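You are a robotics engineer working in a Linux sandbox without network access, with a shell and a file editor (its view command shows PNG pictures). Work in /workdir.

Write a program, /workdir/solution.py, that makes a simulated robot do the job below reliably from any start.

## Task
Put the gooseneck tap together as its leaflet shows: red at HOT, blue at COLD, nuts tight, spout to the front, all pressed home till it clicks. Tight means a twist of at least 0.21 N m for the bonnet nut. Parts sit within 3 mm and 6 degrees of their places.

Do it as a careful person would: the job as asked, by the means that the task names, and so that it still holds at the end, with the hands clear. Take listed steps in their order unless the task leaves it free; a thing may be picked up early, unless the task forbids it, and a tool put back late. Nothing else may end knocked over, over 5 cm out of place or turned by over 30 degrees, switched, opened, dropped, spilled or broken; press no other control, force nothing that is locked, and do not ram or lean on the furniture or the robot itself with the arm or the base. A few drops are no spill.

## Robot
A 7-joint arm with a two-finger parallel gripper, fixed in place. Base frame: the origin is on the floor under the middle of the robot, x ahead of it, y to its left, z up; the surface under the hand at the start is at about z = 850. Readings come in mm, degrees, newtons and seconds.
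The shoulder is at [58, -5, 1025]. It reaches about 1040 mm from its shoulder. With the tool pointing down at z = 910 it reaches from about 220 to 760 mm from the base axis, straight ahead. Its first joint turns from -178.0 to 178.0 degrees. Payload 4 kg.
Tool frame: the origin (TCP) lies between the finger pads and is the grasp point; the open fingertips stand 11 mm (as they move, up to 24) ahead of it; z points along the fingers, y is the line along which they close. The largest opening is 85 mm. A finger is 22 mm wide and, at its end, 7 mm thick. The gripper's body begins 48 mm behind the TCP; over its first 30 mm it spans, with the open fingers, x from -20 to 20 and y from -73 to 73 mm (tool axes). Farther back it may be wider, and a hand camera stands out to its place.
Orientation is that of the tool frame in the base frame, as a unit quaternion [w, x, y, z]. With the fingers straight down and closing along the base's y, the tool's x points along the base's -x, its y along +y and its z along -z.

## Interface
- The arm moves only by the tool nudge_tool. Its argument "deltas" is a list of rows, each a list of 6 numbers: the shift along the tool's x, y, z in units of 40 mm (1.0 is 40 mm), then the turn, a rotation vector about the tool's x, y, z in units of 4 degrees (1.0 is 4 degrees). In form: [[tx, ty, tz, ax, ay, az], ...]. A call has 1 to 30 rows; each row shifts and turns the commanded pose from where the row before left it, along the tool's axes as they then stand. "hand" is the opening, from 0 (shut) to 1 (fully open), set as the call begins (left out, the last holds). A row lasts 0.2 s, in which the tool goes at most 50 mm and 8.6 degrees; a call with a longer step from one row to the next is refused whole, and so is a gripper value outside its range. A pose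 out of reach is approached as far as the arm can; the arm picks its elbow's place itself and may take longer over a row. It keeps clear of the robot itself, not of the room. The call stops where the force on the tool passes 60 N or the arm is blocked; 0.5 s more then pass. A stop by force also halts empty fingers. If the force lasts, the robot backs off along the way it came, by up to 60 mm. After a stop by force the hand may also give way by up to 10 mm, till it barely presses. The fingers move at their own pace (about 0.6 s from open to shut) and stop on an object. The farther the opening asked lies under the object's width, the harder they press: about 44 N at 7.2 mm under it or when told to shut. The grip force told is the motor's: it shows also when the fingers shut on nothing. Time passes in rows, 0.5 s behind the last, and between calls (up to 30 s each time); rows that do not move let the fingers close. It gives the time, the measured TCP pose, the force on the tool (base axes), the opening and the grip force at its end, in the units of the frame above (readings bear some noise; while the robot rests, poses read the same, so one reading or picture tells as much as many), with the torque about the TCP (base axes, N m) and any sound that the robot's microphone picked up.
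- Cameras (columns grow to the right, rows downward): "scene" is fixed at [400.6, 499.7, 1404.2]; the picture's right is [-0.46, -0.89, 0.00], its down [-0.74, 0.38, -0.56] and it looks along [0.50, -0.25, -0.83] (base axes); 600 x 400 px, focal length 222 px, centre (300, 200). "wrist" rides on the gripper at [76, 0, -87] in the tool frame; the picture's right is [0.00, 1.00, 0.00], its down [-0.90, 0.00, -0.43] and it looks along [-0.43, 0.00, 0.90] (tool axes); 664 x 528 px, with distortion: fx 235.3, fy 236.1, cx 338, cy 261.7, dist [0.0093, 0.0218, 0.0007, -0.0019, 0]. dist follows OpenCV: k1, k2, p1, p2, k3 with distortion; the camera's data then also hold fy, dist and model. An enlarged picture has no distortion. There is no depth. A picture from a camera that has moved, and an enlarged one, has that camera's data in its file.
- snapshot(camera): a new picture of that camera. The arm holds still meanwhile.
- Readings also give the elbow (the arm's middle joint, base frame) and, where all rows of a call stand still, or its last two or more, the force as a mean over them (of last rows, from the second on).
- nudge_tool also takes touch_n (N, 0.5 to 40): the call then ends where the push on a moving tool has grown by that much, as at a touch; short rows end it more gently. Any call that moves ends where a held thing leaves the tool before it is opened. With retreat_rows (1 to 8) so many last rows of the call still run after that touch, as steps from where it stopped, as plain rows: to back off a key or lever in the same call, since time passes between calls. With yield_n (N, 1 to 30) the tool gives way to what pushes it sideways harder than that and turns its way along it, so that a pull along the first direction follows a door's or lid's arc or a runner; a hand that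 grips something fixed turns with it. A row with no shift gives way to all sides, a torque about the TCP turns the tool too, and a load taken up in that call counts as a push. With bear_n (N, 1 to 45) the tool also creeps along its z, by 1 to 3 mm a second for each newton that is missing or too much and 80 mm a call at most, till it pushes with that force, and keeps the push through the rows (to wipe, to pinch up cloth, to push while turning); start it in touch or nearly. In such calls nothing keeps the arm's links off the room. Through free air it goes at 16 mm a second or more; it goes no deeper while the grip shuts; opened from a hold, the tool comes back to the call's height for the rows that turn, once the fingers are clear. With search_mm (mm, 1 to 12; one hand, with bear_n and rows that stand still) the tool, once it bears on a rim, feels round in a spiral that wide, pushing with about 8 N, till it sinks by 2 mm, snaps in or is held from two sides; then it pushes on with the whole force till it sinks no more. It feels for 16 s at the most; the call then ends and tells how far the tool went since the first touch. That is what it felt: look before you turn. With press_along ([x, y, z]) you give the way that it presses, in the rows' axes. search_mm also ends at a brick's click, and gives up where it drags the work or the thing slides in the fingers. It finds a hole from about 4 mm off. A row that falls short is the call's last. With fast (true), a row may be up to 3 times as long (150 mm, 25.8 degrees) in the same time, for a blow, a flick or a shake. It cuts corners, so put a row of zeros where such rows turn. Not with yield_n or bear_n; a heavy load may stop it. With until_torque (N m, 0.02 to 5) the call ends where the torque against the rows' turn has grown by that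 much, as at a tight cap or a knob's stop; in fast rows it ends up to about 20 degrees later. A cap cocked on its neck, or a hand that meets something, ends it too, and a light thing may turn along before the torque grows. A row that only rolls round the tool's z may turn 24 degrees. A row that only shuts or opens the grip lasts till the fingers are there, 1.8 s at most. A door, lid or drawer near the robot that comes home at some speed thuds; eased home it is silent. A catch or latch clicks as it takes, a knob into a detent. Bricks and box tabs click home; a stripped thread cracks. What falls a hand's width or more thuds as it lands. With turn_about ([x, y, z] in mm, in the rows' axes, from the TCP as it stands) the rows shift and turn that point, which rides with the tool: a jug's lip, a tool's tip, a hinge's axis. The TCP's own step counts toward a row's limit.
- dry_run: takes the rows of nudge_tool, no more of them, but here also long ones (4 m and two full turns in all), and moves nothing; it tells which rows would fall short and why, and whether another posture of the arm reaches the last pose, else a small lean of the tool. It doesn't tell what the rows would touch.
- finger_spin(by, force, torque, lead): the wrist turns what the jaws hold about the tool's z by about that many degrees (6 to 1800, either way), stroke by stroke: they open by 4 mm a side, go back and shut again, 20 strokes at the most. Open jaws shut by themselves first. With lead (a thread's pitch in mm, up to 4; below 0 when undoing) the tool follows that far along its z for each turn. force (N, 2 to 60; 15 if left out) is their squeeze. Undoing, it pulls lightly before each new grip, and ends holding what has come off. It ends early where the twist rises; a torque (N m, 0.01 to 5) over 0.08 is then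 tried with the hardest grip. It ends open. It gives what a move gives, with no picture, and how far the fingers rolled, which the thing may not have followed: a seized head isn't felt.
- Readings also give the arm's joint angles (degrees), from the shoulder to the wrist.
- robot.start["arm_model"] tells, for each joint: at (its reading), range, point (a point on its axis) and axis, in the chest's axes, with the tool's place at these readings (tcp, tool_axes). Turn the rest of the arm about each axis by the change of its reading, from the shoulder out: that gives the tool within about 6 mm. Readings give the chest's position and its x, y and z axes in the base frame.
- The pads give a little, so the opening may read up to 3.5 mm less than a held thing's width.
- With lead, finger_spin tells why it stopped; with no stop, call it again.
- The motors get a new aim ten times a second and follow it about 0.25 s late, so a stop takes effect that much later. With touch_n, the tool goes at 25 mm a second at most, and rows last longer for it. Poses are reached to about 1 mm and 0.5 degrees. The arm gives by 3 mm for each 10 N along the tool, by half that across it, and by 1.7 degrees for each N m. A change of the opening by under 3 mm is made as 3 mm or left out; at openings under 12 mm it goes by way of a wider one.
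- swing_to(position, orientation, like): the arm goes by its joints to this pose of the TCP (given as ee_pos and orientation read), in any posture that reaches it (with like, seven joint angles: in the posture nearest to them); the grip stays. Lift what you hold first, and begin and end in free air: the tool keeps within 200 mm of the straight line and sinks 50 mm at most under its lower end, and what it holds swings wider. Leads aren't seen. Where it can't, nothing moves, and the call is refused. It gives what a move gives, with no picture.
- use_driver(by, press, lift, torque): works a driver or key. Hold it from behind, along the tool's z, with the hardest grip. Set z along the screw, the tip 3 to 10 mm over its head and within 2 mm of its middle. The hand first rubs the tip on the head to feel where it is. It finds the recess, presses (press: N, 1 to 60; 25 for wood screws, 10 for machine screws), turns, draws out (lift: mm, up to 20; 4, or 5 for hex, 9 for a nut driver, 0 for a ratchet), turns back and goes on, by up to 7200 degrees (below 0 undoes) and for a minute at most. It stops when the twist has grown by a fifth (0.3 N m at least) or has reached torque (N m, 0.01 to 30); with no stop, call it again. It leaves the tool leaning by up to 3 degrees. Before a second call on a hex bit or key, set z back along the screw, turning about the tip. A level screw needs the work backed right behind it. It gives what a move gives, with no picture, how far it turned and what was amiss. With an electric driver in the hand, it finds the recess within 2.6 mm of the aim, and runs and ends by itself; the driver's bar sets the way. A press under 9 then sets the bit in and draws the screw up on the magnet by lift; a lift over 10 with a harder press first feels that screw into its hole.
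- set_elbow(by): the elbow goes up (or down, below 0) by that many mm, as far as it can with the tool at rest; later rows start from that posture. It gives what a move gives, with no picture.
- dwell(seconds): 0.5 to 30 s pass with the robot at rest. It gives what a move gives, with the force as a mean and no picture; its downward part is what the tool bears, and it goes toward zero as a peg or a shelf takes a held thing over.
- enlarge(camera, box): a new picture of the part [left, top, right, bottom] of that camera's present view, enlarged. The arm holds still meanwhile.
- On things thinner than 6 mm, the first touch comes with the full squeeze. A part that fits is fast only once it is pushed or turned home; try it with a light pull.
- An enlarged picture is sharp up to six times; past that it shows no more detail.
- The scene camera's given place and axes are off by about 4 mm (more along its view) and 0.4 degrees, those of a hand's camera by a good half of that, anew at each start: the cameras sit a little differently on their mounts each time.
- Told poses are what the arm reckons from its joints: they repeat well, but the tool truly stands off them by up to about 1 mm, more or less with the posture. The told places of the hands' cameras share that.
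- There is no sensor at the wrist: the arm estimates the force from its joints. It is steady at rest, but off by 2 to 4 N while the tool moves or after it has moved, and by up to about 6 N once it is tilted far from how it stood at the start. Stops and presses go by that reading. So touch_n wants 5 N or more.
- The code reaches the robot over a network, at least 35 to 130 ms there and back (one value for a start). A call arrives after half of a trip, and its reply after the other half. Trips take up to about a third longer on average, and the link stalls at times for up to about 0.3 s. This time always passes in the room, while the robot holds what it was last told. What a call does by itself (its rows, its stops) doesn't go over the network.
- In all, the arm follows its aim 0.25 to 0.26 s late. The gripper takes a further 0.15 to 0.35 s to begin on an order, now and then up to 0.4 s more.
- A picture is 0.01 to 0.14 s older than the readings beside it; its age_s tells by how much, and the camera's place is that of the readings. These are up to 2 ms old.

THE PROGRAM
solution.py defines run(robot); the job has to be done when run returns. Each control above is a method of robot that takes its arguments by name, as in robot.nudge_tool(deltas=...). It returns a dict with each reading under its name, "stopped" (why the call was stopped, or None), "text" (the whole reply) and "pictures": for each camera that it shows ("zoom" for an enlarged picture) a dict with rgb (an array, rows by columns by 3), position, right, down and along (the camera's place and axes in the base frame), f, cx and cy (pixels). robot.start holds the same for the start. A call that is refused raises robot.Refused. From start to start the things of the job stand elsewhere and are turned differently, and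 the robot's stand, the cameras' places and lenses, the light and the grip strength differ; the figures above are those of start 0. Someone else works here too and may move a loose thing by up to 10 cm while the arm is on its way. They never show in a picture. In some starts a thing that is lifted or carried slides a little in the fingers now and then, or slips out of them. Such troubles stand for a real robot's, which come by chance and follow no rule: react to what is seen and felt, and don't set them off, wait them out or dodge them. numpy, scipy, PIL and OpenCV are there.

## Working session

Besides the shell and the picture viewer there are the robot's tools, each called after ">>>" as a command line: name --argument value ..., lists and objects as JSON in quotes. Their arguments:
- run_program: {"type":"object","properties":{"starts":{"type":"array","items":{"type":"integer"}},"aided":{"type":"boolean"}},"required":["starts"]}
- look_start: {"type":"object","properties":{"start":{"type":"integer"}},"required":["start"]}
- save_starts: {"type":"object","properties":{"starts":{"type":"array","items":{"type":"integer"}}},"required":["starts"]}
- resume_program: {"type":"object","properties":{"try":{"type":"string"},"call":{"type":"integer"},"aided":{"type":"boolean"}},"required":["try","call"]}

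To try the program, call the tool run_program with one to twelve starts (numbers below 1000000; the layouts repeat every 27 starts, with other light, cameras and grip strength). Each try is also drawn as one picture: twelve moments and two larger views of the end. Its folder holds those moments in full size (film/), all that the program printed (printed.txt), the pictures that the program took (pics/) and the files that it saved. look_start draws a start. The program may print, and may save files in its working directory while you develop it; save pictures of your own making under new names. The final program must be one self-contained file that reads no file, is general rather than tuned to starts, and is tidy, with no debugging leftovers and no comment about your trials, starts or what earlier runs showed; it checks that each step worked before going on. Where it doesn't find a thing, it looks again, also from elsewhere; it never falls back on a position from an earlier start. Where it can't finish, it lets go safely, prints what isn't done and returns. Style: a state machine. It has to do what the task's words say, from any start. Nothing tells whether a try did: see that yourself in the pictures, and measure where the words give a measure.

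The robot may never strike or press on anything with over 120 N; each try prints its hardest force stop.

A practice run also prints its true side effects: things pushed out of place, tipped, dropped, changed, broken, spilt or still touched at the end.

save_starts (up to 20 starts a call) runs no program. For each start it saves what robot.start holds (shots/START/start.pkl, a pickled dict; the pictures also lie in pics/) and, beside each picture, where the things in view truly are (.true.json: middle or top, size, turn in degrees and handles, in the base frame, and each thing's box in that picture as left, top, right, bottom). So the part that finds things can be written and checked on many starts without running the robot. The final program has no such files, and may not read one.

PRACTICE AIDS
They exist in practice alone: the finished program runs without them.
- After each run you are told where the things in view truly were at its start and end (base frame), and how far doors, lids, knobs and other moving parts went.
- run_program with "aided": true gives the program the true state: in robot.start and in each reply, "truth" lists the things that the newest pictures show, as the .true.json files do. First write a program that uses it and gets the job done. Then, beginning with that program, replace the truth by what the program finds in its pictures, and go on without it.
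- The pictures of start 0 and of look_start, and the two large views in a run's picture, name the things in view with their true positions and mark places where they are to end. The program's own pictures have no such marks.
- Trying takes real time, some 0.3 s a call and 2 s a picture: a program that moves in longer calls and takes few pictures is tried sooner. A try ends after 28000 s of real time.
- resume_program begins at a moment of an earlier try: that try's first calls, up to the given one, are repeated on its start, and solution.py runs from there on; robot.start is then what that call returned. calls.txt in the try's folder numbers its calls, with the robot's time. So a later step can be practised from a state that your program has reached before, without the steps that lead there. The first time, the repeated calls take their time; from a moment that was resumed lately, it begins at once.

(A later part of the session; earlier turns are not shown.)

```bash
cd /workdir; cat src/c_vision.py src/d_arm.py
```

```text
# ---------------------------------------------------------------------------------------------
# Vision: edges of a shape are matched with edges in pictures
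# ---------------------------------------------------------------------------------------------

def told_pose(picture):
    axes = np.array([picture["right"], picture["down"], picture["along"]]).T
    return Pose(picture["position"], Rotation.from_matrix(axes).as_matrix())


class View:
    """An undistorted picture with the pose of its camera. `screens` are the hand and its load, as (shape, pose)."""

    def __init__(self, picture, camera, screens=()):
        self.rgb, self.f = picture["rgb"], picture["f"]
        self.centre = np.array([picture["cx"], picture["cy"]])
        self.size = np.array(self.rgb.shape[1::-1])
        self.camera, self.screens = camera, list(screens)
        self.image = np.sqrt(self.rgb.astype(np.float32) * 255)
        self.smooth = cv2.GaussianBlur(self.image, (0, 0), 1.0)
        self.fields = {}

    def project(self, points):
        q = self.camera.local(points)
        return self.centre + self.f * q[..., :2] / np.maximum(q[..., 2:], 1)

    def on_level(self, pixels, z):
        """Where the rays through these pixels meet the height z."""
        flat = (np.asarray(pixels, float) - self.centre) / self.f
        rays = np.concatenate([flat, np.ones_like(flat[..., :1])], -1) @ self.camera.R.T
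        return self.camera.p + rays * (z - self.camera.p[2]) / np.minimum(rays[..., 2:], -1e-3)

    def inside(self, pixels, margin=4):
        u, v = pixels[..., 0], pixels[..., 1]
        return (u > margin) & (v > margin) & (u < self.size[0] - 1 - margin) & (v < self.size[1] - 1 - margin)

    def pixels_per_mm(self, point):
        return self.f / max(self.camera.local(point)[2], 1)

    @staticmethod
    def sample(image, pixels):
        flat = pixels.reshape(-1, 2).astype(np.float32)
        padded = np.pad(flat, ((0, 1024 - len(flat) % 1024), (0, 0))).reshape(-1, 1024, 2)
        values = cv2.remap(image, padded, None, cv2.INTER_LINEAR, borderMode=cv2.BORDER_REPLICATE)
        return values.reshape(padded.size // 2, -1)[:len(flat)].reshape(pixels.shape[:-1] + image.shape[2:])

    def field(self, blur):
        """The doubled direction of the edges at each pixel, near unit length on a clear edge."""
        blur = 2 ** (round(2 * np.log2(max(blur, 0.7))) / 2)
        if blur not in self.fields:
            image = cv2.GaussianBlur(self.image, (0, 0), blur)
            gx, gy = (cv2.Sobel(image, cv2.CV_32F, *d) * (blur + 0.7) / 8 for d in ((1, 0), (0, 1)))
            xx, yy, xy = (gx * gx).sum(2), (gy * gy).sum(2), (gx * gy).sum(2)
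            self.fields[blur] = (np.dstack([xx - yy, 2 * xy]) / (xx + yy + 60)[..., None]).astype(np.float32)
        return self.fields[blur]

    def paints(self):
        """For each paint, how much each pixel looks like it, from 0 to 1."""
        r, g, b = np.log(cv2.GaussianBlur(self.rgb.astype(np.float32), (0, 0), 1.0) + 8).transpose(2, 0, 1)
        return {"red": np.clip((r - g - 0.65 - np.maximum(g - b - 0.3, 0)) / 0.3, 0, 1),
                "blue": np.clip((b - g - 0.33) / 0.15, 0, 1),
                "metal": np.clip((r - b + 0.1) / 0.15, 0, 1)}

    def paint_near(self, paint):
        if paint not in self.fields:
            self.fields[paint] = cv2.dilate(self.paints[paint], np.ones((int(self.f / 40) + 1,) * 2, np.uint8))
        return self.fields[paint]

    def directions(self, points, tangents):
        pixels = self.project(points)
        return pixels, unit(self.project(points + 0.1 * tangents) - pixels)

    def shows(self, points, things):
        """Which points lie in the picture, hidden neither by the hand nor by `things`; they are on the first of these."""
        seen = self.inside(self.project(points))
        rays = unit(self.camera.p - points)
        steps = np.r_[np.arange(0.8, 12, 1.2), np.arange(12, 50, 2.5), np.arange(50, 150, 5)]
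        samples = points[:, None] + rays[:, None] * steps[:, None]
        for shape, pose in things + [s for s in self.screens if s[0] is not things[0][0]]:
            near = seen[:, None] & (norm(samples - pose @ shape.middle) < shape.radius + 1)
            near &= steps < norm(self.camera.p - points)[:, None] - 30
            if near.any():
                seen[np.nonzero(near)[0][shape.contains(pose.local(samples[near]))]] = False
        return seen

    def visible_edges(self, shape, pose, others=()):
        """Points and tangents, in the shape's own frame, of the edges that this view shows."""
        points, tangents = shape.edges(pose.local(self.camera.p))
        seen = self.shows(pose @ points, [(shape, pose), *others])
        return points[seen], tangents[seen]

    def agreement(self, points, tangents, shifts, blur):
        """For each shift of these edges: their summed support in the picture, and their number."""
        along = self.directions(points + shifts.mean(0), tangents)[1]
        x, y, z = (np.add.outer(a, b, dtype=np.float32)
                   for a, b in zip((shifts @ self.camera.R).T, self.camera.local(points).T))
        z = self.f / np.maximum(z, 1)
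        pixels = np.dstack([x * z + float(self.centre[0]), y * z + float(self.centre[1])])
        found = self.sample(self.field(blur * self.pixels_per_mm(points.mean(0) + shifts.mean(0))), pixels)
        support = found[..., 0] * (along[:, 1] ** 2 - along[:, 0] ** 2) - found[..., 1] * 2 * along.prod(1)
        inside = self.inside(pixels)
        return (support * inside).sum(1), inside.sum(1)

    def nearest_edges(self, points, tangents, reach):
        """Searches across each edge; gives the pixels found, the normals and the edges' weights."""
        pixels, along = self.directions(points, tangents)
        normals = np.c_[-along[:, 1], along[:, 0]]
        steps = np.arange(-reach - 1.5, reach + 1.6, 0.5)
        across = pixels[:, None] + steps[:, None] * normals[:, None]
        profile = sum(self.sample(self.smooth, across + d * along[:, None]) for d in (-1.5, 0, 1.5)) / 3
        slope, steps = norm(profile[:, 2:] - profile[:, :-2]), steps[2:-2]
        before, here, after = slope[:, :-2], slope[:, 1:-1], slope[:, 2:]
        merit = np.where((here >= before) & (here > after), np.sqrt(here) / (1 + (steps / reach) ** 2), 0)
        best = np.arange(len(points)), merit.argmax(1)
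        bend = np.minimum(before[best] - 2 * here[best] + after[best], -1e-6)
        offset = steps[best[1]] + np.clip(0.25 * (before[best] - after[best]) / bend, -0.5, 0.5)
        weight = np.clip((here[best] - 2) / 6, 0, 1) * (merit[best] > 0) * self.inside(pixels)
        return pixels + offset[:, None] * normals, normals, weight


def match(shape, pose, views, shifts, blur, others=(), limit=None):
    """How well the shape fits the views at each shift: about 0 by chance, toward 1 where it is."""
    total, count = np.zeros(len(shifts)), np.zeros(len(shifts))
    for view in views:
        points, tangents = view.visible_edges(shape, pose, others)
        stride = len(points) // limit + 1 if limit else 1
        if len(points):
            support, number = view.agreement(pose @ points[::stride], tangents[::stride] @ pose.R.T, shifts, blur)
            total, count = total + support, count + number
    return total / np.maximum(count, max(0.6 * count.max(), 15))


def quality(shape, pose, views, others=()):
    return match(shape, pose, views, np.zeros((1, 3)), 0.2, others)[0]


def paint_share(shape, pose, views, others=()):
    """How much of the shape's painted faces has the expected colour in the views; 1 is as much as can be asked."""
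    if not shape.paint:
        return 1.
    values, surface = [], pose @ np.vstack([s.surface(3) for s in shape.solids if s.paint == shape.paint])
    for view in views:
        points = surface[view.shows(surface, [(shape, pose), *others])]
        values += list(view.sample(view.paints[shape.paint], view.project(points)))
    # Bright metal mirrors what is around it, so that little of it shows its own colour.
    return np.mean(values or [0]) / (0.2 if shape.paint == "metal" else 0.6)


def refine(shape, pose, views, spread, others=(), reaches=(1.5, 1, 0.6, 0.4), expected=None, axes=np.eye(3)):
    """Fits the pose to the edges near it. `spread` tells how far it may be from the `expected`
    pose: three lengths along and three angles about the `axes`."""
    expected = expected or pose
    prior = np.kron(np.eye(2), axes.T) / np.array(spread, float)[:, None]
    for reach in reaches:
        rows, errors = [], []
        for view in views:
            points, tangents = view.visible_edges(shape, pose, others)
            if len(points) < 5:
                continue
            points, scale = pose @ points, view.pixels_per_mm(pose @ shape.middle)
            found, normals, weight = view.nearest_edges(points, tangents @ pose.R.T, max(reach * scale, 1.5))
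            pixels = view.project(points)
            slopes = np.stack([((view.project(points + 0.01 * e) - pixels) * normals).sum(1) for e in np.eye(3)], 1)
            slopes *= 100 / scale
            weight = np.sqrt(weight * min(1, 40 / len(points))) / np.hypot(0.1, 0.5 / scale)
            rows.append(np.c_[slopes, np.radians(np.cross(points - pose.p, slopes)), weight])
            errors.append(((found - pixels) * normals).sum(1) / scale)
        if not rows:
            break
        rows, errors, step = np.vstack(rows), np.concatenate(errors), np.zeros(6)
        away = prior @ np.r_[expected.p - pose.p, rotvec(expected.R @ pose.R.T)]
        for width in (0.7 * reach, 0.4 * reach, 0.3 * reach, 0.3 * reach):
            weight = rows[:, 6] / np.hypot(1, (errors - rows[:, :6] @ step) / width)
            step = np.linalg.lstsq(np.vstack([rows[:, :6] * weight[:, None], prior]),
                                   np.r_[errors * weight, away], rcond=None)[0]
        pose = pose.turned(rot(step[3:])).shifted(step[:3])
    return pose


def search(shape, guesses, views, radius, step, others=(), keep=1):
    """The best horizontal shifts of the guessed poses within a radius, as (score, pose)."""
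    shifts, found = disc(radius, step), []
    for guess in guesses:
        scores = match(shape, guess, views, shifts, 0.45 * step, others, limit=150)
        found.append((scores.max(), guess.shifted(shifts[scores.argmax()])))
    return sorted(found, key=lambda f: -f[0])[:keep]


def outline_from_above(shape, pose, limit):
    """Some of the edges that show from straight above, as points and tangents."""
    points, tangents = shape.edges(pose.local(pose @ shape.middle + 350 * UP))
    above = points[:, None] + np.arange(0.8, 60, 1.2)[:, None] * pose.R[2]
    seen = np.nonzero(~shape.contains(above).any(1))[0]
    seen = seen[np.linspace(0, len(seen) - 1, min(limit, len(seen))).astype(int)]
    return pose @ points[seen], tangents[seen] @ pose.R.T


def scan(shape, guesses, views, places, step, count):
    """The `count` likeliest of the guessed poses when moved to any of the places, well apart from each other."""
    found = []
    for guess in guesses:
        points, tangents = outline_from_above(shape, guess, 36 + int(shape.radius / 2))
        total, seen = np.zeros(len(places)), np.zeros(len(places))
        for view in views:
            pixels = view.project(guess @ shape.middle + places)
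            inside = view.inside(pixels, 10)
            seen += inside
            if shape.paint in ("red", "blue"):
                inside[inside] = view.sample(view.paint_near(shape.paint), pixels[inside]) > 0.5
            tiles = (places[:, :2] // 120) @ (1, 100)
            for tile in np.unique(tiles[inside]):
                chosen = inside & (tiles == tile)
                total[chosen] += view.agreement(points, tangents, places[chosen], 0.5 * step)[0] / len(points)
        scores = total / (seen + 0.4)
        found += [(scores[i], guess.shifted(places[i])) for i in np.argsort(-scores)[:40 * count] if scores[i] > 0.1]
    best = []
    for _, pose in sorted(found, key=lambda f: -f[0]):
        if len(best) < count and all(norm(pose @ shape.middle - other @ shape.middle) > 8
                                     or angle_between(pose.axis, other.axis) > 40 for other in best):
            best.append(pose)
    return best


# ---------------------------------------------------------------------------------------------
# The arm
# ---------------------------------------------------------------------------------------------

class Setback(Exception):
    """A step has not worked; the job looks again and goes on from what it sees."""


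def blend(start, goal, step, turn_step, long_way=False):
    """Poses from just after `start` to `goal`; the turn about the vertical may go the long way round."""
    spin = wrap(goal.yaw - start.yaw)
    spin -= long_way * np.copysign(360, spin)
    rest = rotvec(rot(-UP * spin) @ goal.R @ start.R.T)
    count = int(max(norm(goal.p - start.p) / step, (abs(spin) + norm(rest)) / turn_step)) + 1
    return [Pose(start.p + (goal.p - start.p) * t, rot(UP * spin * t) @ rot(rest * t) @ start.R)
            for t in np.arange(1, count + 1) / count]


class Kinematics:
    """Foretells the joint angles, so that paths stay within reach and clear of the joints' limits."""

    def __init__(self, start):
        model = start["arm_model"]
        chest = Pose(start["chest position"], np.array(start["chest axes"]).T)
        self.at, self.limits = np.array(model["at"]), np.array(model["range"])
        self.limits[3] = 14, 132    # the elbow neither stretched out nor folded onto the arm
        self.points, self.axes = chest @ model["point"], unit(model["axis"] @ chest.R.T)
        self.tool = chest @ Pose(model["tcp"], np.array(model["tool_axes"]).T)

    def forward(self, joints):
        R, shift, points, axes = np.eye(3), np.zeros(3), [], []
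        for turn, point, axis in zip(rot(self.axes * (joints - self.at)[:, None]), self.points, self.axes):
            points.append(R @ point + shift)
            axes.append(R @ axis)
            R, shift = R @ turn, shift + R @ (point - turn @ point)
        return Pose(shift, R) @ self.tool, np.array(points), np.array(axes)

    def solve(self, pose, joints, free=np.ones(7)):
        """The joint angles nearest to the given ones that bring the tool to the pose, or None."""
        for _ in range(25):
            tool, points, axes = self.forward(joints)
            error = np.r_[(pose.p - tool.p) / 300, np.radians(rotvec(pose.R @ tool.R.T))]
            if np.abs(error).max() < 2e-3:
                return joints
            J = np.c_[np.cross(axes, tool.p - points) / 300, axes].T * free
            step = np.degrees(J.T @ np.linalg.solve(J @ J.T + 1e-3 * np.eye(6), error))
            joints = joints + step * min(1, 25 / np.abs(step).max())
        return None

    def margin(self, joints):
        """How many degrees the joints are from their limits."""
        return -np.inf if joints is None else min((joints - self.limits[:, 0]).min(), (self.limits[:, 1] - joints).min())

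    def posture(self, pose):
        """The joint angles at this pose with the elbow up, or None."""
        wrist = pose.p - 310 * pose.axis
        if norm(wrist - self.points[1]) > 735:
            return None
        joints = np.array([heading(wrist), 30, 0, 80, 0, 70, 0.])
        joints[6] = wrap(self.forward(joints)[0].yaw - pose.yaw)
        joints = self.solve(pose, joints, free=np.array([1, 1, 0, 1, 1, 1, 1]))
        return None if joints is None else wrap(joints)

    def track(self, poses, joints):
        """The joint angles after following the poses, or None where the arm could not."""
        least = min(3, self.margin(joints) - 1)
        for pose in poses:
            joints = self.solve(pose, joints)
            if self.margin(joints) < least:
                return None
        return joints


class Arm:
    """Moves the robot through poses, and keeps its latest readings."""

    def __init__(self, robot):
        self.robot, self.kinematics = robot, Kinematics(robot.start)
        self.clicks = 0
        self.read(robot.start)
        self.aim = self.tool

    def read(self, reply):
        w, x, y, z = reply["orientation"]
        self.tool = Pose(reply["ee_pos"], Rotation.from_quat([x, y, z, w]).as_matrix())
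        self.joints, self.opening = np.array(reply["joint angles"]), reply["gripper_width"]
        self.force, self.moment = np.array(reply["contact_force"]), np.array(reply["moment"])
        self.text = reply["text"]
        self.stopped = bool(reply["stopped"]) or "out of reach" in self.text
        self.clicks += any(line.startswith("heard") and ("snap" in line or "click" in line)
                           for line in self.text.splitlines())

    def call(self, control, **arguments):
        self.read(getattr(self.robot, control)(**arguments))
        self.aim = self.tool

    def follow(self, poses, **options):
        """Goes through the poses, one row each; tells whether it came to the end."""
        for first in range(0, len(poses), 30):
            rows, aim = [], self.aim
            for pose in poses[first:first + 30]:
                rows.append(np.r_[aim.local(pose.p) / 40, rotvec(aim.R.T @ pose.R) / 4].tolist())
                aim = pose
            self.call("nudge_tool", deltas=rows, **options)
            if self.stopped:
                return False
            # Rows count from the commanded pose, which friction keeps a little off the measured one.
            if "bear_n" not in options and norm(aim.p - self.tool.p) < 2:
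                self.aim = aim.turned(rot(0.2 * rotvec(self.tool.R @ aim.R.T))).shifted(0.2 * (self.tool.p - aim.p))
        return True

    def move(self, goal, step=20, **options):
        return self.follow(blend(self.aim, goal, step, 6) + [goal], **options)

    def wait(self, rows, **options):
        return self.follow([self.aim] * rows, **options)

    def set_hand(self, opening):
        self.wait(2, hand=float(np.clip(opening / FULL_OPENING, 0, 1)))

    def press(self, force, poses=None, **options):
        """Bears straight down with that force, at rest or through the poses."""
        self.follow(poses or [self.aim] * 4, bear_n=force, press_along=(-self.aim.R[2]).tolist(), **options)

    def raise_elbow(self):
        """The elbow sinks sideways as the arm works; this brings it back to the top."""
        upright = self.kinematics.posture(self.tool)
        if self.kinematics.margin(upright) > 5 and abs(self.joints[2]) > 35:
            self.call("set_elbow", by=200)

    def swing_to(self, tool):
        """Goes to the pose by the joints, into the posture with the elbow up."""
        x, y, z, w = Rotation.from_matrix(tool.R).as_quat().tolist()
        self.call("swing_to", position=tool.p.tolist(), orientation=[w, x, y, z],
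                  like=self.kinematics.posture(tool).tolist())
```

```bash
cd /workdir; cat src/e_bench.py src/f_eye.py src/g_finder.py
```

```text
# ---------------------------------------------------------------------------------------------
# The bench as far as it is known, and clear paths over it
# ---------------------------------------------------------------------------------------------

class Thing:
    def __init__(self, shape, pose=None):
        self.shape, self.pose = shape, pose

    @property
    def middle(self):
        return self.pose @ self.shape.middle

    @property
    def points(self):
        return self.pose @ self.shape.surface


class Part(Thing):
    """A part of the tap. Until it is first taken, its shape includes its holder."""

    def __init__(self, kind):
        super().__init__(Shape(kind.shape.solids + kind.holder.solids) if kind.holder else kind.shape)
        self.kind, self.stowed = kind, bool(kind.holder)
        self.failed_grips = []    # the lines along which the fingers have closed in vain
        self.decoys = []          # places where something only looked like this part


class Obstacles:
    def __init__(self, things, floor):
        self.points, self.floor = np.vstack([t.points for t in things] + [np.zeros((1, 3))]), floor
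        self.tree = cKDTree(self.points)

    def from_hand(self, tool, opening):
        """The hand's distance from the things; its palm and camera also count against the trays' rims."""
        hand = hand_at(round(opening))
        near = self.points[self.tree.query_ball_point(tool @ (0, 0, -130), 270)]
        lowest = (tool @ hand.corners[hand.corners[:, 2] < -45])[:, 2].min()
        return min(hand.distance(tool.local(near)), lowest - self.floor - TRAY_RIM)

    def from_shape(self, shape, pose):
        return self.tree.query(pose @ shape.surface[::2], distance_upper_bound=60)[0].min() - 2


class Bench:
    """Knows what stands where and what the hand holds, and takes the hand from place to place."""
    ROOM = 18
    HOME = Pose((420, 60, 1200), pointing_down(-150))

    def __init__(self, arm):
        self.arm, self.things, self.table = arm, [], TABLE_HEIGHT
        self.held, self.grasp = None, None
        self.headroom = 150    # the height over the table at which things may stand unseen

    def standing(self, *but):
        return [t for t in self.things if t.pose is not None and t is not self.held and t not in but]

    def obstacles(self, *but):
        return Obstacles(self.standing(*but), self.table)

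    def height(self, tool):
        """How far the hand and its load would be over the headroom, at that pose."""
        points = hand_at(round(self.arm.opening)).corners
        if self.held:
            points = np.vstack([points, self.grasp @ self.held.shape.surface])
        return (tool @ points)[:, 2].min() - self.table - self.headroom

    def clearance(self, tool, obstacles):
        """The room around the hand as it is now, with what it holds, if it were at that pose."""
        room = min(obstacles.from_hand(tool, self.arm.opening), self.height(tool))
        return min(room, obstacles.from_shape(self.held.shape, tool @ self.grasp)) if self.held else room

    def above(self, tool, least=0):
        """The first pose straight over this one, higher by `least` at least, that is clear enough to travel from."""
        goal, obstacles = tool.shifted(UP * max(least, self.ROOM - self.height(tool))), self.obstacles()
        while self.clearance(goal, obstacles) < 10:
            goal = goal.shifted(UP * 10)
        return goal

    def detours(self, start, goal):
        """Lists of corners from start to goal: the straight way first, then ever higher and nearer to the robot."""
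        yield [goal]
        for rise, reach in ((0, 900), (40, 900), (90, 680), (40, 600), (140, 600), (90, 480), (200, 520)):
            height = min(max(start.p[2], goal.p[2]) + rise, self.table + 350)
            up, over = (Pose(np.r_[end.p[:2] * min(1, reach / norm(end.p[:2])), max(height, end.p[2])], end.R)
                        for end in (start, goal))
            yield [up, over, goal]
            middle = level(heading(up.p + over.p)) * 460 + UP * height
            yield [up, Pose(middle, pointing_down(heading(middle) + 180)), over, goal]

    def route(self, goal):
        """A clear path to the goal that the arm can follow, as a list of poses; or None."""
        arm, obstacles = self.arm, self.obstacles()
        ends = [(end.p, self.clearance(end, obstacles)) for end in (arm.aim, goal)]

        def clear(pose):
            needed = min([self.ROOM] + [room - 1 + 0.1 * norm(pose.p - end) for end, room in ends])
            return self.clearance(pose, obstacles) >= needed

        for corners in self.detours(arm.aim, goal):
            path, start, joints = [], arm.aim, arm.joints
            for corner in corners:
                for long_way in (False, True)[:1 + (abs(wrap(corner.yaw - start.yaw)) > 1)]:
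                    leg = blend(start, corner, 35, 7.5, long_way)
                    after = arm.kinematics.track(leg[::-2][::-1], joints)
                    if after is not None and all(map(clear, leg)):
                        path, start, joints = path + leg + [corner], corner, after
                        break
                else:
                    break
            else:
                return path + [goal]
        return None

    def travel(self, goal):
        """Takes the hand to the goal; tells whether there was a way."""
        self.arm.raise_elbow()
        path = self.route(goal)
        if path and not self.arm.follow(path):
            raise Setback("the arm was stopped on its way")
        return bool(path)

    def withdraw(self):
        """Lifts the hand straight up until it is clear."""
        self.arm.move(self.above(self.arm.aim), 15)

    def go_home(self):
        """Swings the arm, high over everything, into its upright posture."""
        arm = self.arm
        reach = min(1, 450 / norm(arm.aim.p[:2]))
        high = Pose(np.r_[arm.aim.p[:2] * reach, self.HOME.p[2]], pointing_down(arm.aim.yaw))
        if not self.travel(high):
            arm.move(Pose(np.r_[arm.aim.p[:2], high.p[2]], arm.aim.R))
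        if arm.tool.p[2] > high.p[2] - 30:
            arm.swing_to(self.HOME)


# ---------------------------------------------------------------------------------------------
# Looking with the hand camera
# ---------------------------------------------------------------------------------------------

class Eye:
    def __init__(self, arm, bench):
        self.arm, self.bench = arm, bench
        self.lens = arm.robot.start["pictures"]["wrist"]
        self.error = Pose()    # how the camera truly sits, relative to how it is told to sit
        self.offsets = []      # of the camera's told place from the tool's

    def take(self, point, radius):
        """An enlarged picture of a ball around the point, from where the hand is."""
        (height, width), f = self.lens["rgb"].shape[:2], self.lens["f"]
        q = (self.arm.tool @ MOUNT @ self.error).local(point)
        half = np.clip(radius * f * norm(q) / q[2] ** 2, height / 12, height / 2 - 2) * np.array([width / height, 1])
        centre = np.clip((self.lens["cx"], self.lens["cy"]) + f * q[:2] / q[2], half, (width, height) - half)
        box = np.round(np.r_[centre - half, centre + half]).astype(int).tolist()
        picture = self.arm.robot.enlarge(camera="wrist", box=box)["pictures"]["zoom"]
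        told = told_pose(picture)
        self.offsets.append(told.p - (told @ MOUNT.inverse()).R @ MOUNT.p - self.arm.tool.p)
        told = told.shifted(-np.median(self.offsets, 0))
        screens = [(hand_at(round(self.arm.opening)), self.arm.tool)]
        if self.bench.held:
            screens.append((self.bench.held.shape, self.arm.tool @ self.bench.grasp))
        return View(picture, told @ self.error, screens)

    def viewpoints(self, point, radius, distance, earlier, yaw, pitch):
        """Tool poses that see the ball from another side than the earlier views do, the handiest first."""
        slants, sides, scales = (g.ravel() for g in np.meshgrid((8, 20, 32, 44), np.arange(0, 360, 20), (1, 1.25, 1.6)))
        rays = level(sides) * np.sin(np.radians(slants))[:, None] + UP * np.cos(np.radians(slants))[:, None]
        cost = 2 * np.abs(slants - 26) + 300 * (scales - 1)
        for view in earlier:
            cost = cost + 25 * np.maximum(35 - np.degrees(np.arccos(rays @ unit(view.camera.p - point) * 0.9999)), 0)
        eyes, now, found = point + rays * distance * scales[:, None], self.arm.aim, []
        spread = np.degrees(np.arcsin(np.minimum(radius / distance / scales, 1)))
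        for turn, lean in itertools.product(np.arange(-180, 180, 20), (0, -20, 20) if pitch is None else (pitch,)):
            R = pointing_down(now.yaw + turn, lean)
            across, down = np.degrees(np.arctan2((-rays @ R @ MOUNT.R)[:, :2].T, -rays @ R @ MOUNT.axis))
            fits = (np.abs(across) + spread < 45) & (down - spread > -44) & (down + spread < 10)
            places = eyes - R @ MOUNT.p
            effort = 0.4 * norm(places - now.p) + 3 * abs(lean) + np.abs(across) + np.abs(down + 15)
            effort += 0.7 * abs(turn) if yaw is None else 10 * abs(wrap(now.yaw + turn - yaw))
            found += [(c, p, R) for c, p in zip((cost + effort)[fits], places[fits])]
        return (Pose(p, R) for _, p, R in sorted(found, key=lambda f: f[0]))

    def look(self, point, radius, distance=220, earlier=(), yaw=None, pitch=None):
        """Goes to where the ball around the point can be seen well, and takes its picture; None if it can't."""
        bench, kinematics = self.bench, self.arm.kinematics
        obstacles, tries = bench.obstacles(), 0
        screens = obstacles.points[(norm(obstacles.points - point) > radius) & (obstacles.points[:, 2] > point[2])] - point
        for tool in self.viewpoints(point, radius, distance, earlier, yaw, pitch):
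            if bench.height(tool) < bench.ROOM or kinematics.margin(kinematics.posture(tool)) < 12:
                continue
            if bench.clearance(tool, obstacles) < bench.ROOM:
                continue
            ray = unit(tool @ MOUNT.p - point)
            if (norm(screens - np.outer(screens @ ray, ray)) < min(0.4 * radius, 15)).sum() > 5:
                continue
            if bench.travel(tool):
                return self.take(point, radius)
            tries += 1
            if tries > 8:
                break
        return None

    def looks(self, point, radius, distance=220):
        """Two pictures of the ball, from different sides."""
        first = self.look(point, radius, distance)
        second = first and self.look(point, radius, distance, [first])
        if not second:
            raise Setback("there is no place to look from")
        return [first, second]

    def sweep(self, x, yaw):
        """Overlapping pictures of the whole bench, from high over the line at x."""
        views, R = [], pointing_down(yaw)
        for y in np.linspace(-330, 570, 8)[::1 if self.arm.tool.p[1] < 120 else -1]:
            place = np.array([x, y, TABLE_HEIGHT + 360]) - R @ MOUNT.p
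            place[:2] *= min(1, 590 / norm(place[:2]))
            if self.bench.travel(Pose(place, R)):
                views.append(self.take(np.array([x, y, TABLE_HEIGHT + 15]), 205))
        return views

    def calibrate(self, body):
        """Finds how the camera sits on its mount, from views of the tap body at several turns of the hand.
        Gives the body's fit in the worst of these views."""
        views, top, self.error = [], body.pose @ (0, 0, 55), Pose()
        for turn, pitch in ((45, 0), (135, 0), (180, -25), (225, 0), (270, 25), (315, 0)):
            view = self.look(top, 75, 230, views[-2:], heading(top) + turn, pitch)
            views += [view] if view else []
        if len(views) < 4:
            return 0
        told = [view.camera for view in views]
        poses = [refine(BODY, search(BODY, [body.pose], [view], 9, 1)[0][1], [view], (9, 9, 3, 0.3, 0.3, 3))
                 for view in views]
        x = np.r_[body.pose.p, body.pose.yaw, np.zeros(6)]

        def errors(x):
            body.pose, self.error = spun(x[3], x[:3]), Pose(x[4:7], rot(x[7:]))
            values = [[(x[2] - TABLE_HEIGHT) / 1.5], x[4:7] / 4, x[7:] / 0.5]
            for view, camera, (points, found, normals, weight) in zip(views, told, edges):
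                view.camera = camera @ self.error
                across = ((view.project(body.pose @ points) - found) * normals).sum(1)
                values.append(across * weight / view.pixels_per_mm(top) / 0.4)
            return np.concatenate(values)

        for reach in (0.8, 0.8, 0.6):
            edges = []
            for view, pose in zip(views, poses):
                points, tangents = view.visible_edges(BODY, pose)
                edges.append((points, *view.nearest_edges(pose @ points, tangents @ pose.R.T, reach * view.pixels_per_mm(top))))
            x = least_squares(errors, x, loss="soft_l1", f_scale=0.5).x
            errors(x)
            poses = [body.pose] * len(views)
        self.bench.table = body.pose.p[2]
        return min(quality(BODY, body.pose, [view]) for view in views)


# ---------------------------------------------------------------------------------------------
# Finding things
# ---------------------------------------------------------------------------------------------

class Finder:
    FOUND = 0.3    # the least score of a fit that is believed

    def __init__(self, bench):
        self.bench = bench

    def screens(self, part):
        return [(t.shape, t.pose) for t in self.bench.standing(part)]

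    def vacant(self, part, pose):
        """Whether neither another thing nor a known look-alike stands there."""
        gaps = self.bench.obstacles(part).tree.query(pose @ part.shape.surface, distance_upper_bound=3)[0]
        return (gaps < 3).mean() < 0.3 and all(norm(pose @ part.shape.middle - d) > 8 for d in part.decoys)

    def score(self, part, pose, views):
        others = self.screens(part)
        return quality(part.shape, pose, views, others) * min(1, paint_share(part.shape, pose, views, others))

    def fit(self, part, guess, views, radius, turns=(0,), rises=(0,)):
        """The best pose near the guess, as (score, pose). The part is taken to lean only where that fits better."""
        shape, middle, others = part.shape, guess @ part.shape.middle, self.screens(part)
        views = [v for v in views if v.inside(v.project(middle), 8)]
        views = sorted(views, key=lambda v: norm(v.camera.p - middle))[:4]
        guesses = [guess.turned(rot(UP * turn), middle).shifted(UP * rise) for turn in turns for rise in rises]
        start = search(shape, guesses, views, radius, max(1, radius / 8), others)[0][1]
        flat = start.turned(rot(unit(np.cross(UP, start.axis)) * -wrap(start.tilt, 90)), start @ shape.middle)
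        if part.kind is BODY_KIND:
            trials = [(Pose(np.r_[flat.p[:2], self.bench.table], flat.R), (5, 5, 0.1, 0.02, 0.02, 10), 0)]
        elif part.stowed:
            trials = [(start, (5, 5, 1, 2, 2, 10), 0)]
        else:
            trials = [(flat, (5, 5, 3, 0.1, 0.1, 10), 0), (start, (5, 5, 3, 6, 6, 10), 0.04)]
        fits = []
        for pose, spread, handicap in trials:
            pose = refine(shape, pose, views, spread, others, (2, 1.5, 1, 0.6, 0.4))
            fits.append((self.score(part, pose, views) - handicap, pose))
        return max(fits, key=lambda f: f[0])

    def candidates(self, part, views, centre, half, rests):
        """Where the part may be within a rectangle, as (score, pose), the likeliest first."""
        kind, size = part.kind, part.shape.radius
        step, turn = (4, 6) if size > 90 else (3, 10) if size > 50 else (2.5, 10) if size > 27 else (2.2, 20)
        floor = self.bench.table + (0 if kind is BODY_KIND else TRAY_FLOOR if part.stowed else TRAY_FLOOR / 2)
        rises = (0,) if kind is BODY_KIND or part.stowed else (-TRAY_FLOOR / 2, TRAY_FLOOR / 2)
        ticks = [np.arange(c - h, c + h, step) for c, h in zip(centre, half)]
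        places = np.stack(np.meshgrid(*ticks, [floor]), -1).reshape(-1, 3)
        guesses = [pose for rest in rests for pose in kind.headings(rest, turn)]
        found = []
        for guess in scan(part.shape, guesses, views, places, step, 4 if kind is BODY_KIND else 12):
            if self.vacant(part, guess):
                round_ = not kind.period and abs(guess.axis[2]) > 0.99
                turns = (0,) if round_ else (-turn / 2, 0, turn / 2) + (180,) * (kind is BODY_KIND)
                found.append(self.fit(part, guess, views, 3, turns, rises))
        return sorted(found, key=lambda f: -f[0])

    def find(self, part, views, centre, half, rests=None):
        """Sets the part's pose to the likeliest one within a rectangle; tells whether there was one."""
        rests = rests or part.kind.rests[:1 if part.stowed else None]
        found = self.candidates(part, views, centre, half, rests)
        note("find", part.kind.name, [(round(s, 2), (p @ part.shape.middle).round(), round(p.tilt)) for s, p in found[:3]])  #dev
        part.pose = found[0][1] if found and found[0][0] > 0.7 * self.FOUND else None
        return part.pose is not None

    def confirm(self, part, views):
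        """Fits the part where it is thought to be, in close views; tells whether it is there."""
        kind = part.kind
        score, pose = self.fit(part, part.pose, views, 8, (-8, -4, 0, 4, 8) if kind.period else (0,))
        if kind is not BODY_KIND and not part.stowed:
            if score < 0.55 or kind.shape.radius < 15:
                rivals = self.candidates(part, views, pose @ part.shape.middle, (16, 16), kind.rests)
                score, pose = max([(score, pose)] + rivals, key=lambda f: f[0])
            if kind.period == 180 and pose.tilt < 20:
                score, pose = self.fit(part, pose, views, 1, np.arange(0, 180, 7.5))
        note("confirm", kind.name, round(score, 2), (pose @ part.shape.middle).round(1), round(pose.yaw, 1), round(pose.tilt, 1), true_place(kind.name, pose @ part.shape.middle))  #dev
        if score > self.FOUND:
            part.pose = pose
        return score > self.FOUND

    def find_leaflet(self, views):
        guesses = [spun(yaw, (700, 120, TABLE_HEIGHT)) for yaw in range(-12, 13, 4)]
        pose = search(LEAFLET, guesses, views, 260, 5)[0][1]
        return refine(LEAFLET, pose, views, (20, 20, 1, 0.3, 0.3, 3), reaches=(8, 5, 3))

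    def in_hand(self, view):
        """Fits the held part between the fingers, where it may have slid; gives its score."""
        bench, tool = self.bench, self.bench.arm.tool
        part, others = bench.held, self.screens(bench.held)
        expected = tool @ bench.grasp
        firm = refine(part.shape, expected, [view], (0.3, 0.1, 0.3, 0.3, 0.4, 1), others, (1, 0.6, 0.4), axes=tool.R)
        shifts = disc(12, 1)[:, [0, 2, 1]] @ tool.R.T
        guesses = [expected.turned(rot(tool.R[:, 1] * swing), tool @ (0, 0, 15)) for swing in range(-24, 25, 6)]
        scores = np.array([match(part.shape, guess, [view], shifts, 0.5, others, 150) for guess in guesses])
        swing, shift = np.unravel_index((scores - 0.004 * norm(shifts)).argmax(), scores.shape)
        slid = refine(part.shape, guesses[swing].shifted(shifts[shift]), [view], (2, 0.1, 4, 1, 8, 5), others,
                      expected=expected, axes=tool.R)
        scores = [quality(part.shape, pose, [view], others) for pose in (firm, slid)]
        note("in hand", np.round(scores, 2), [(tool.R.T @ (p.p - expected.p), tool.R.T @ rotvec(p.R @ expected.R.T)) for p in (firm, slid)])  #dev
        bench.grasp = tool.inverse() @ (slid if scores[1] > scores[0] + 0.08 else firm)
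        return max(scores)

    def in_seat(self, part, seat, views):
        """Fits the part on the axis of its seat, at any height at which it may have stuck; gives (score, pose)."""
        kind, others = part.kind, self.screens(part)
        rises = np.outer(np.arange(-1, kind.entry + 3), UP)
        guesses = [seat @ pose for pose in kind.headings(Pose(), 6 if kind.period < 360 else 360)]
        scores = np.array([match(part.shape, guess, views, rises, 0.5, others, 200) for guess in guesses])
        turn, rise = np.unravel_index(scores.argmax(), scores.shape)
        pose = refine(part.shape, guesses[turn].shifted(rises[rise]), views, (0.5, 0.5, 3, 1, 1, 5), others)
        return self.score(part, pose, views), pose
```

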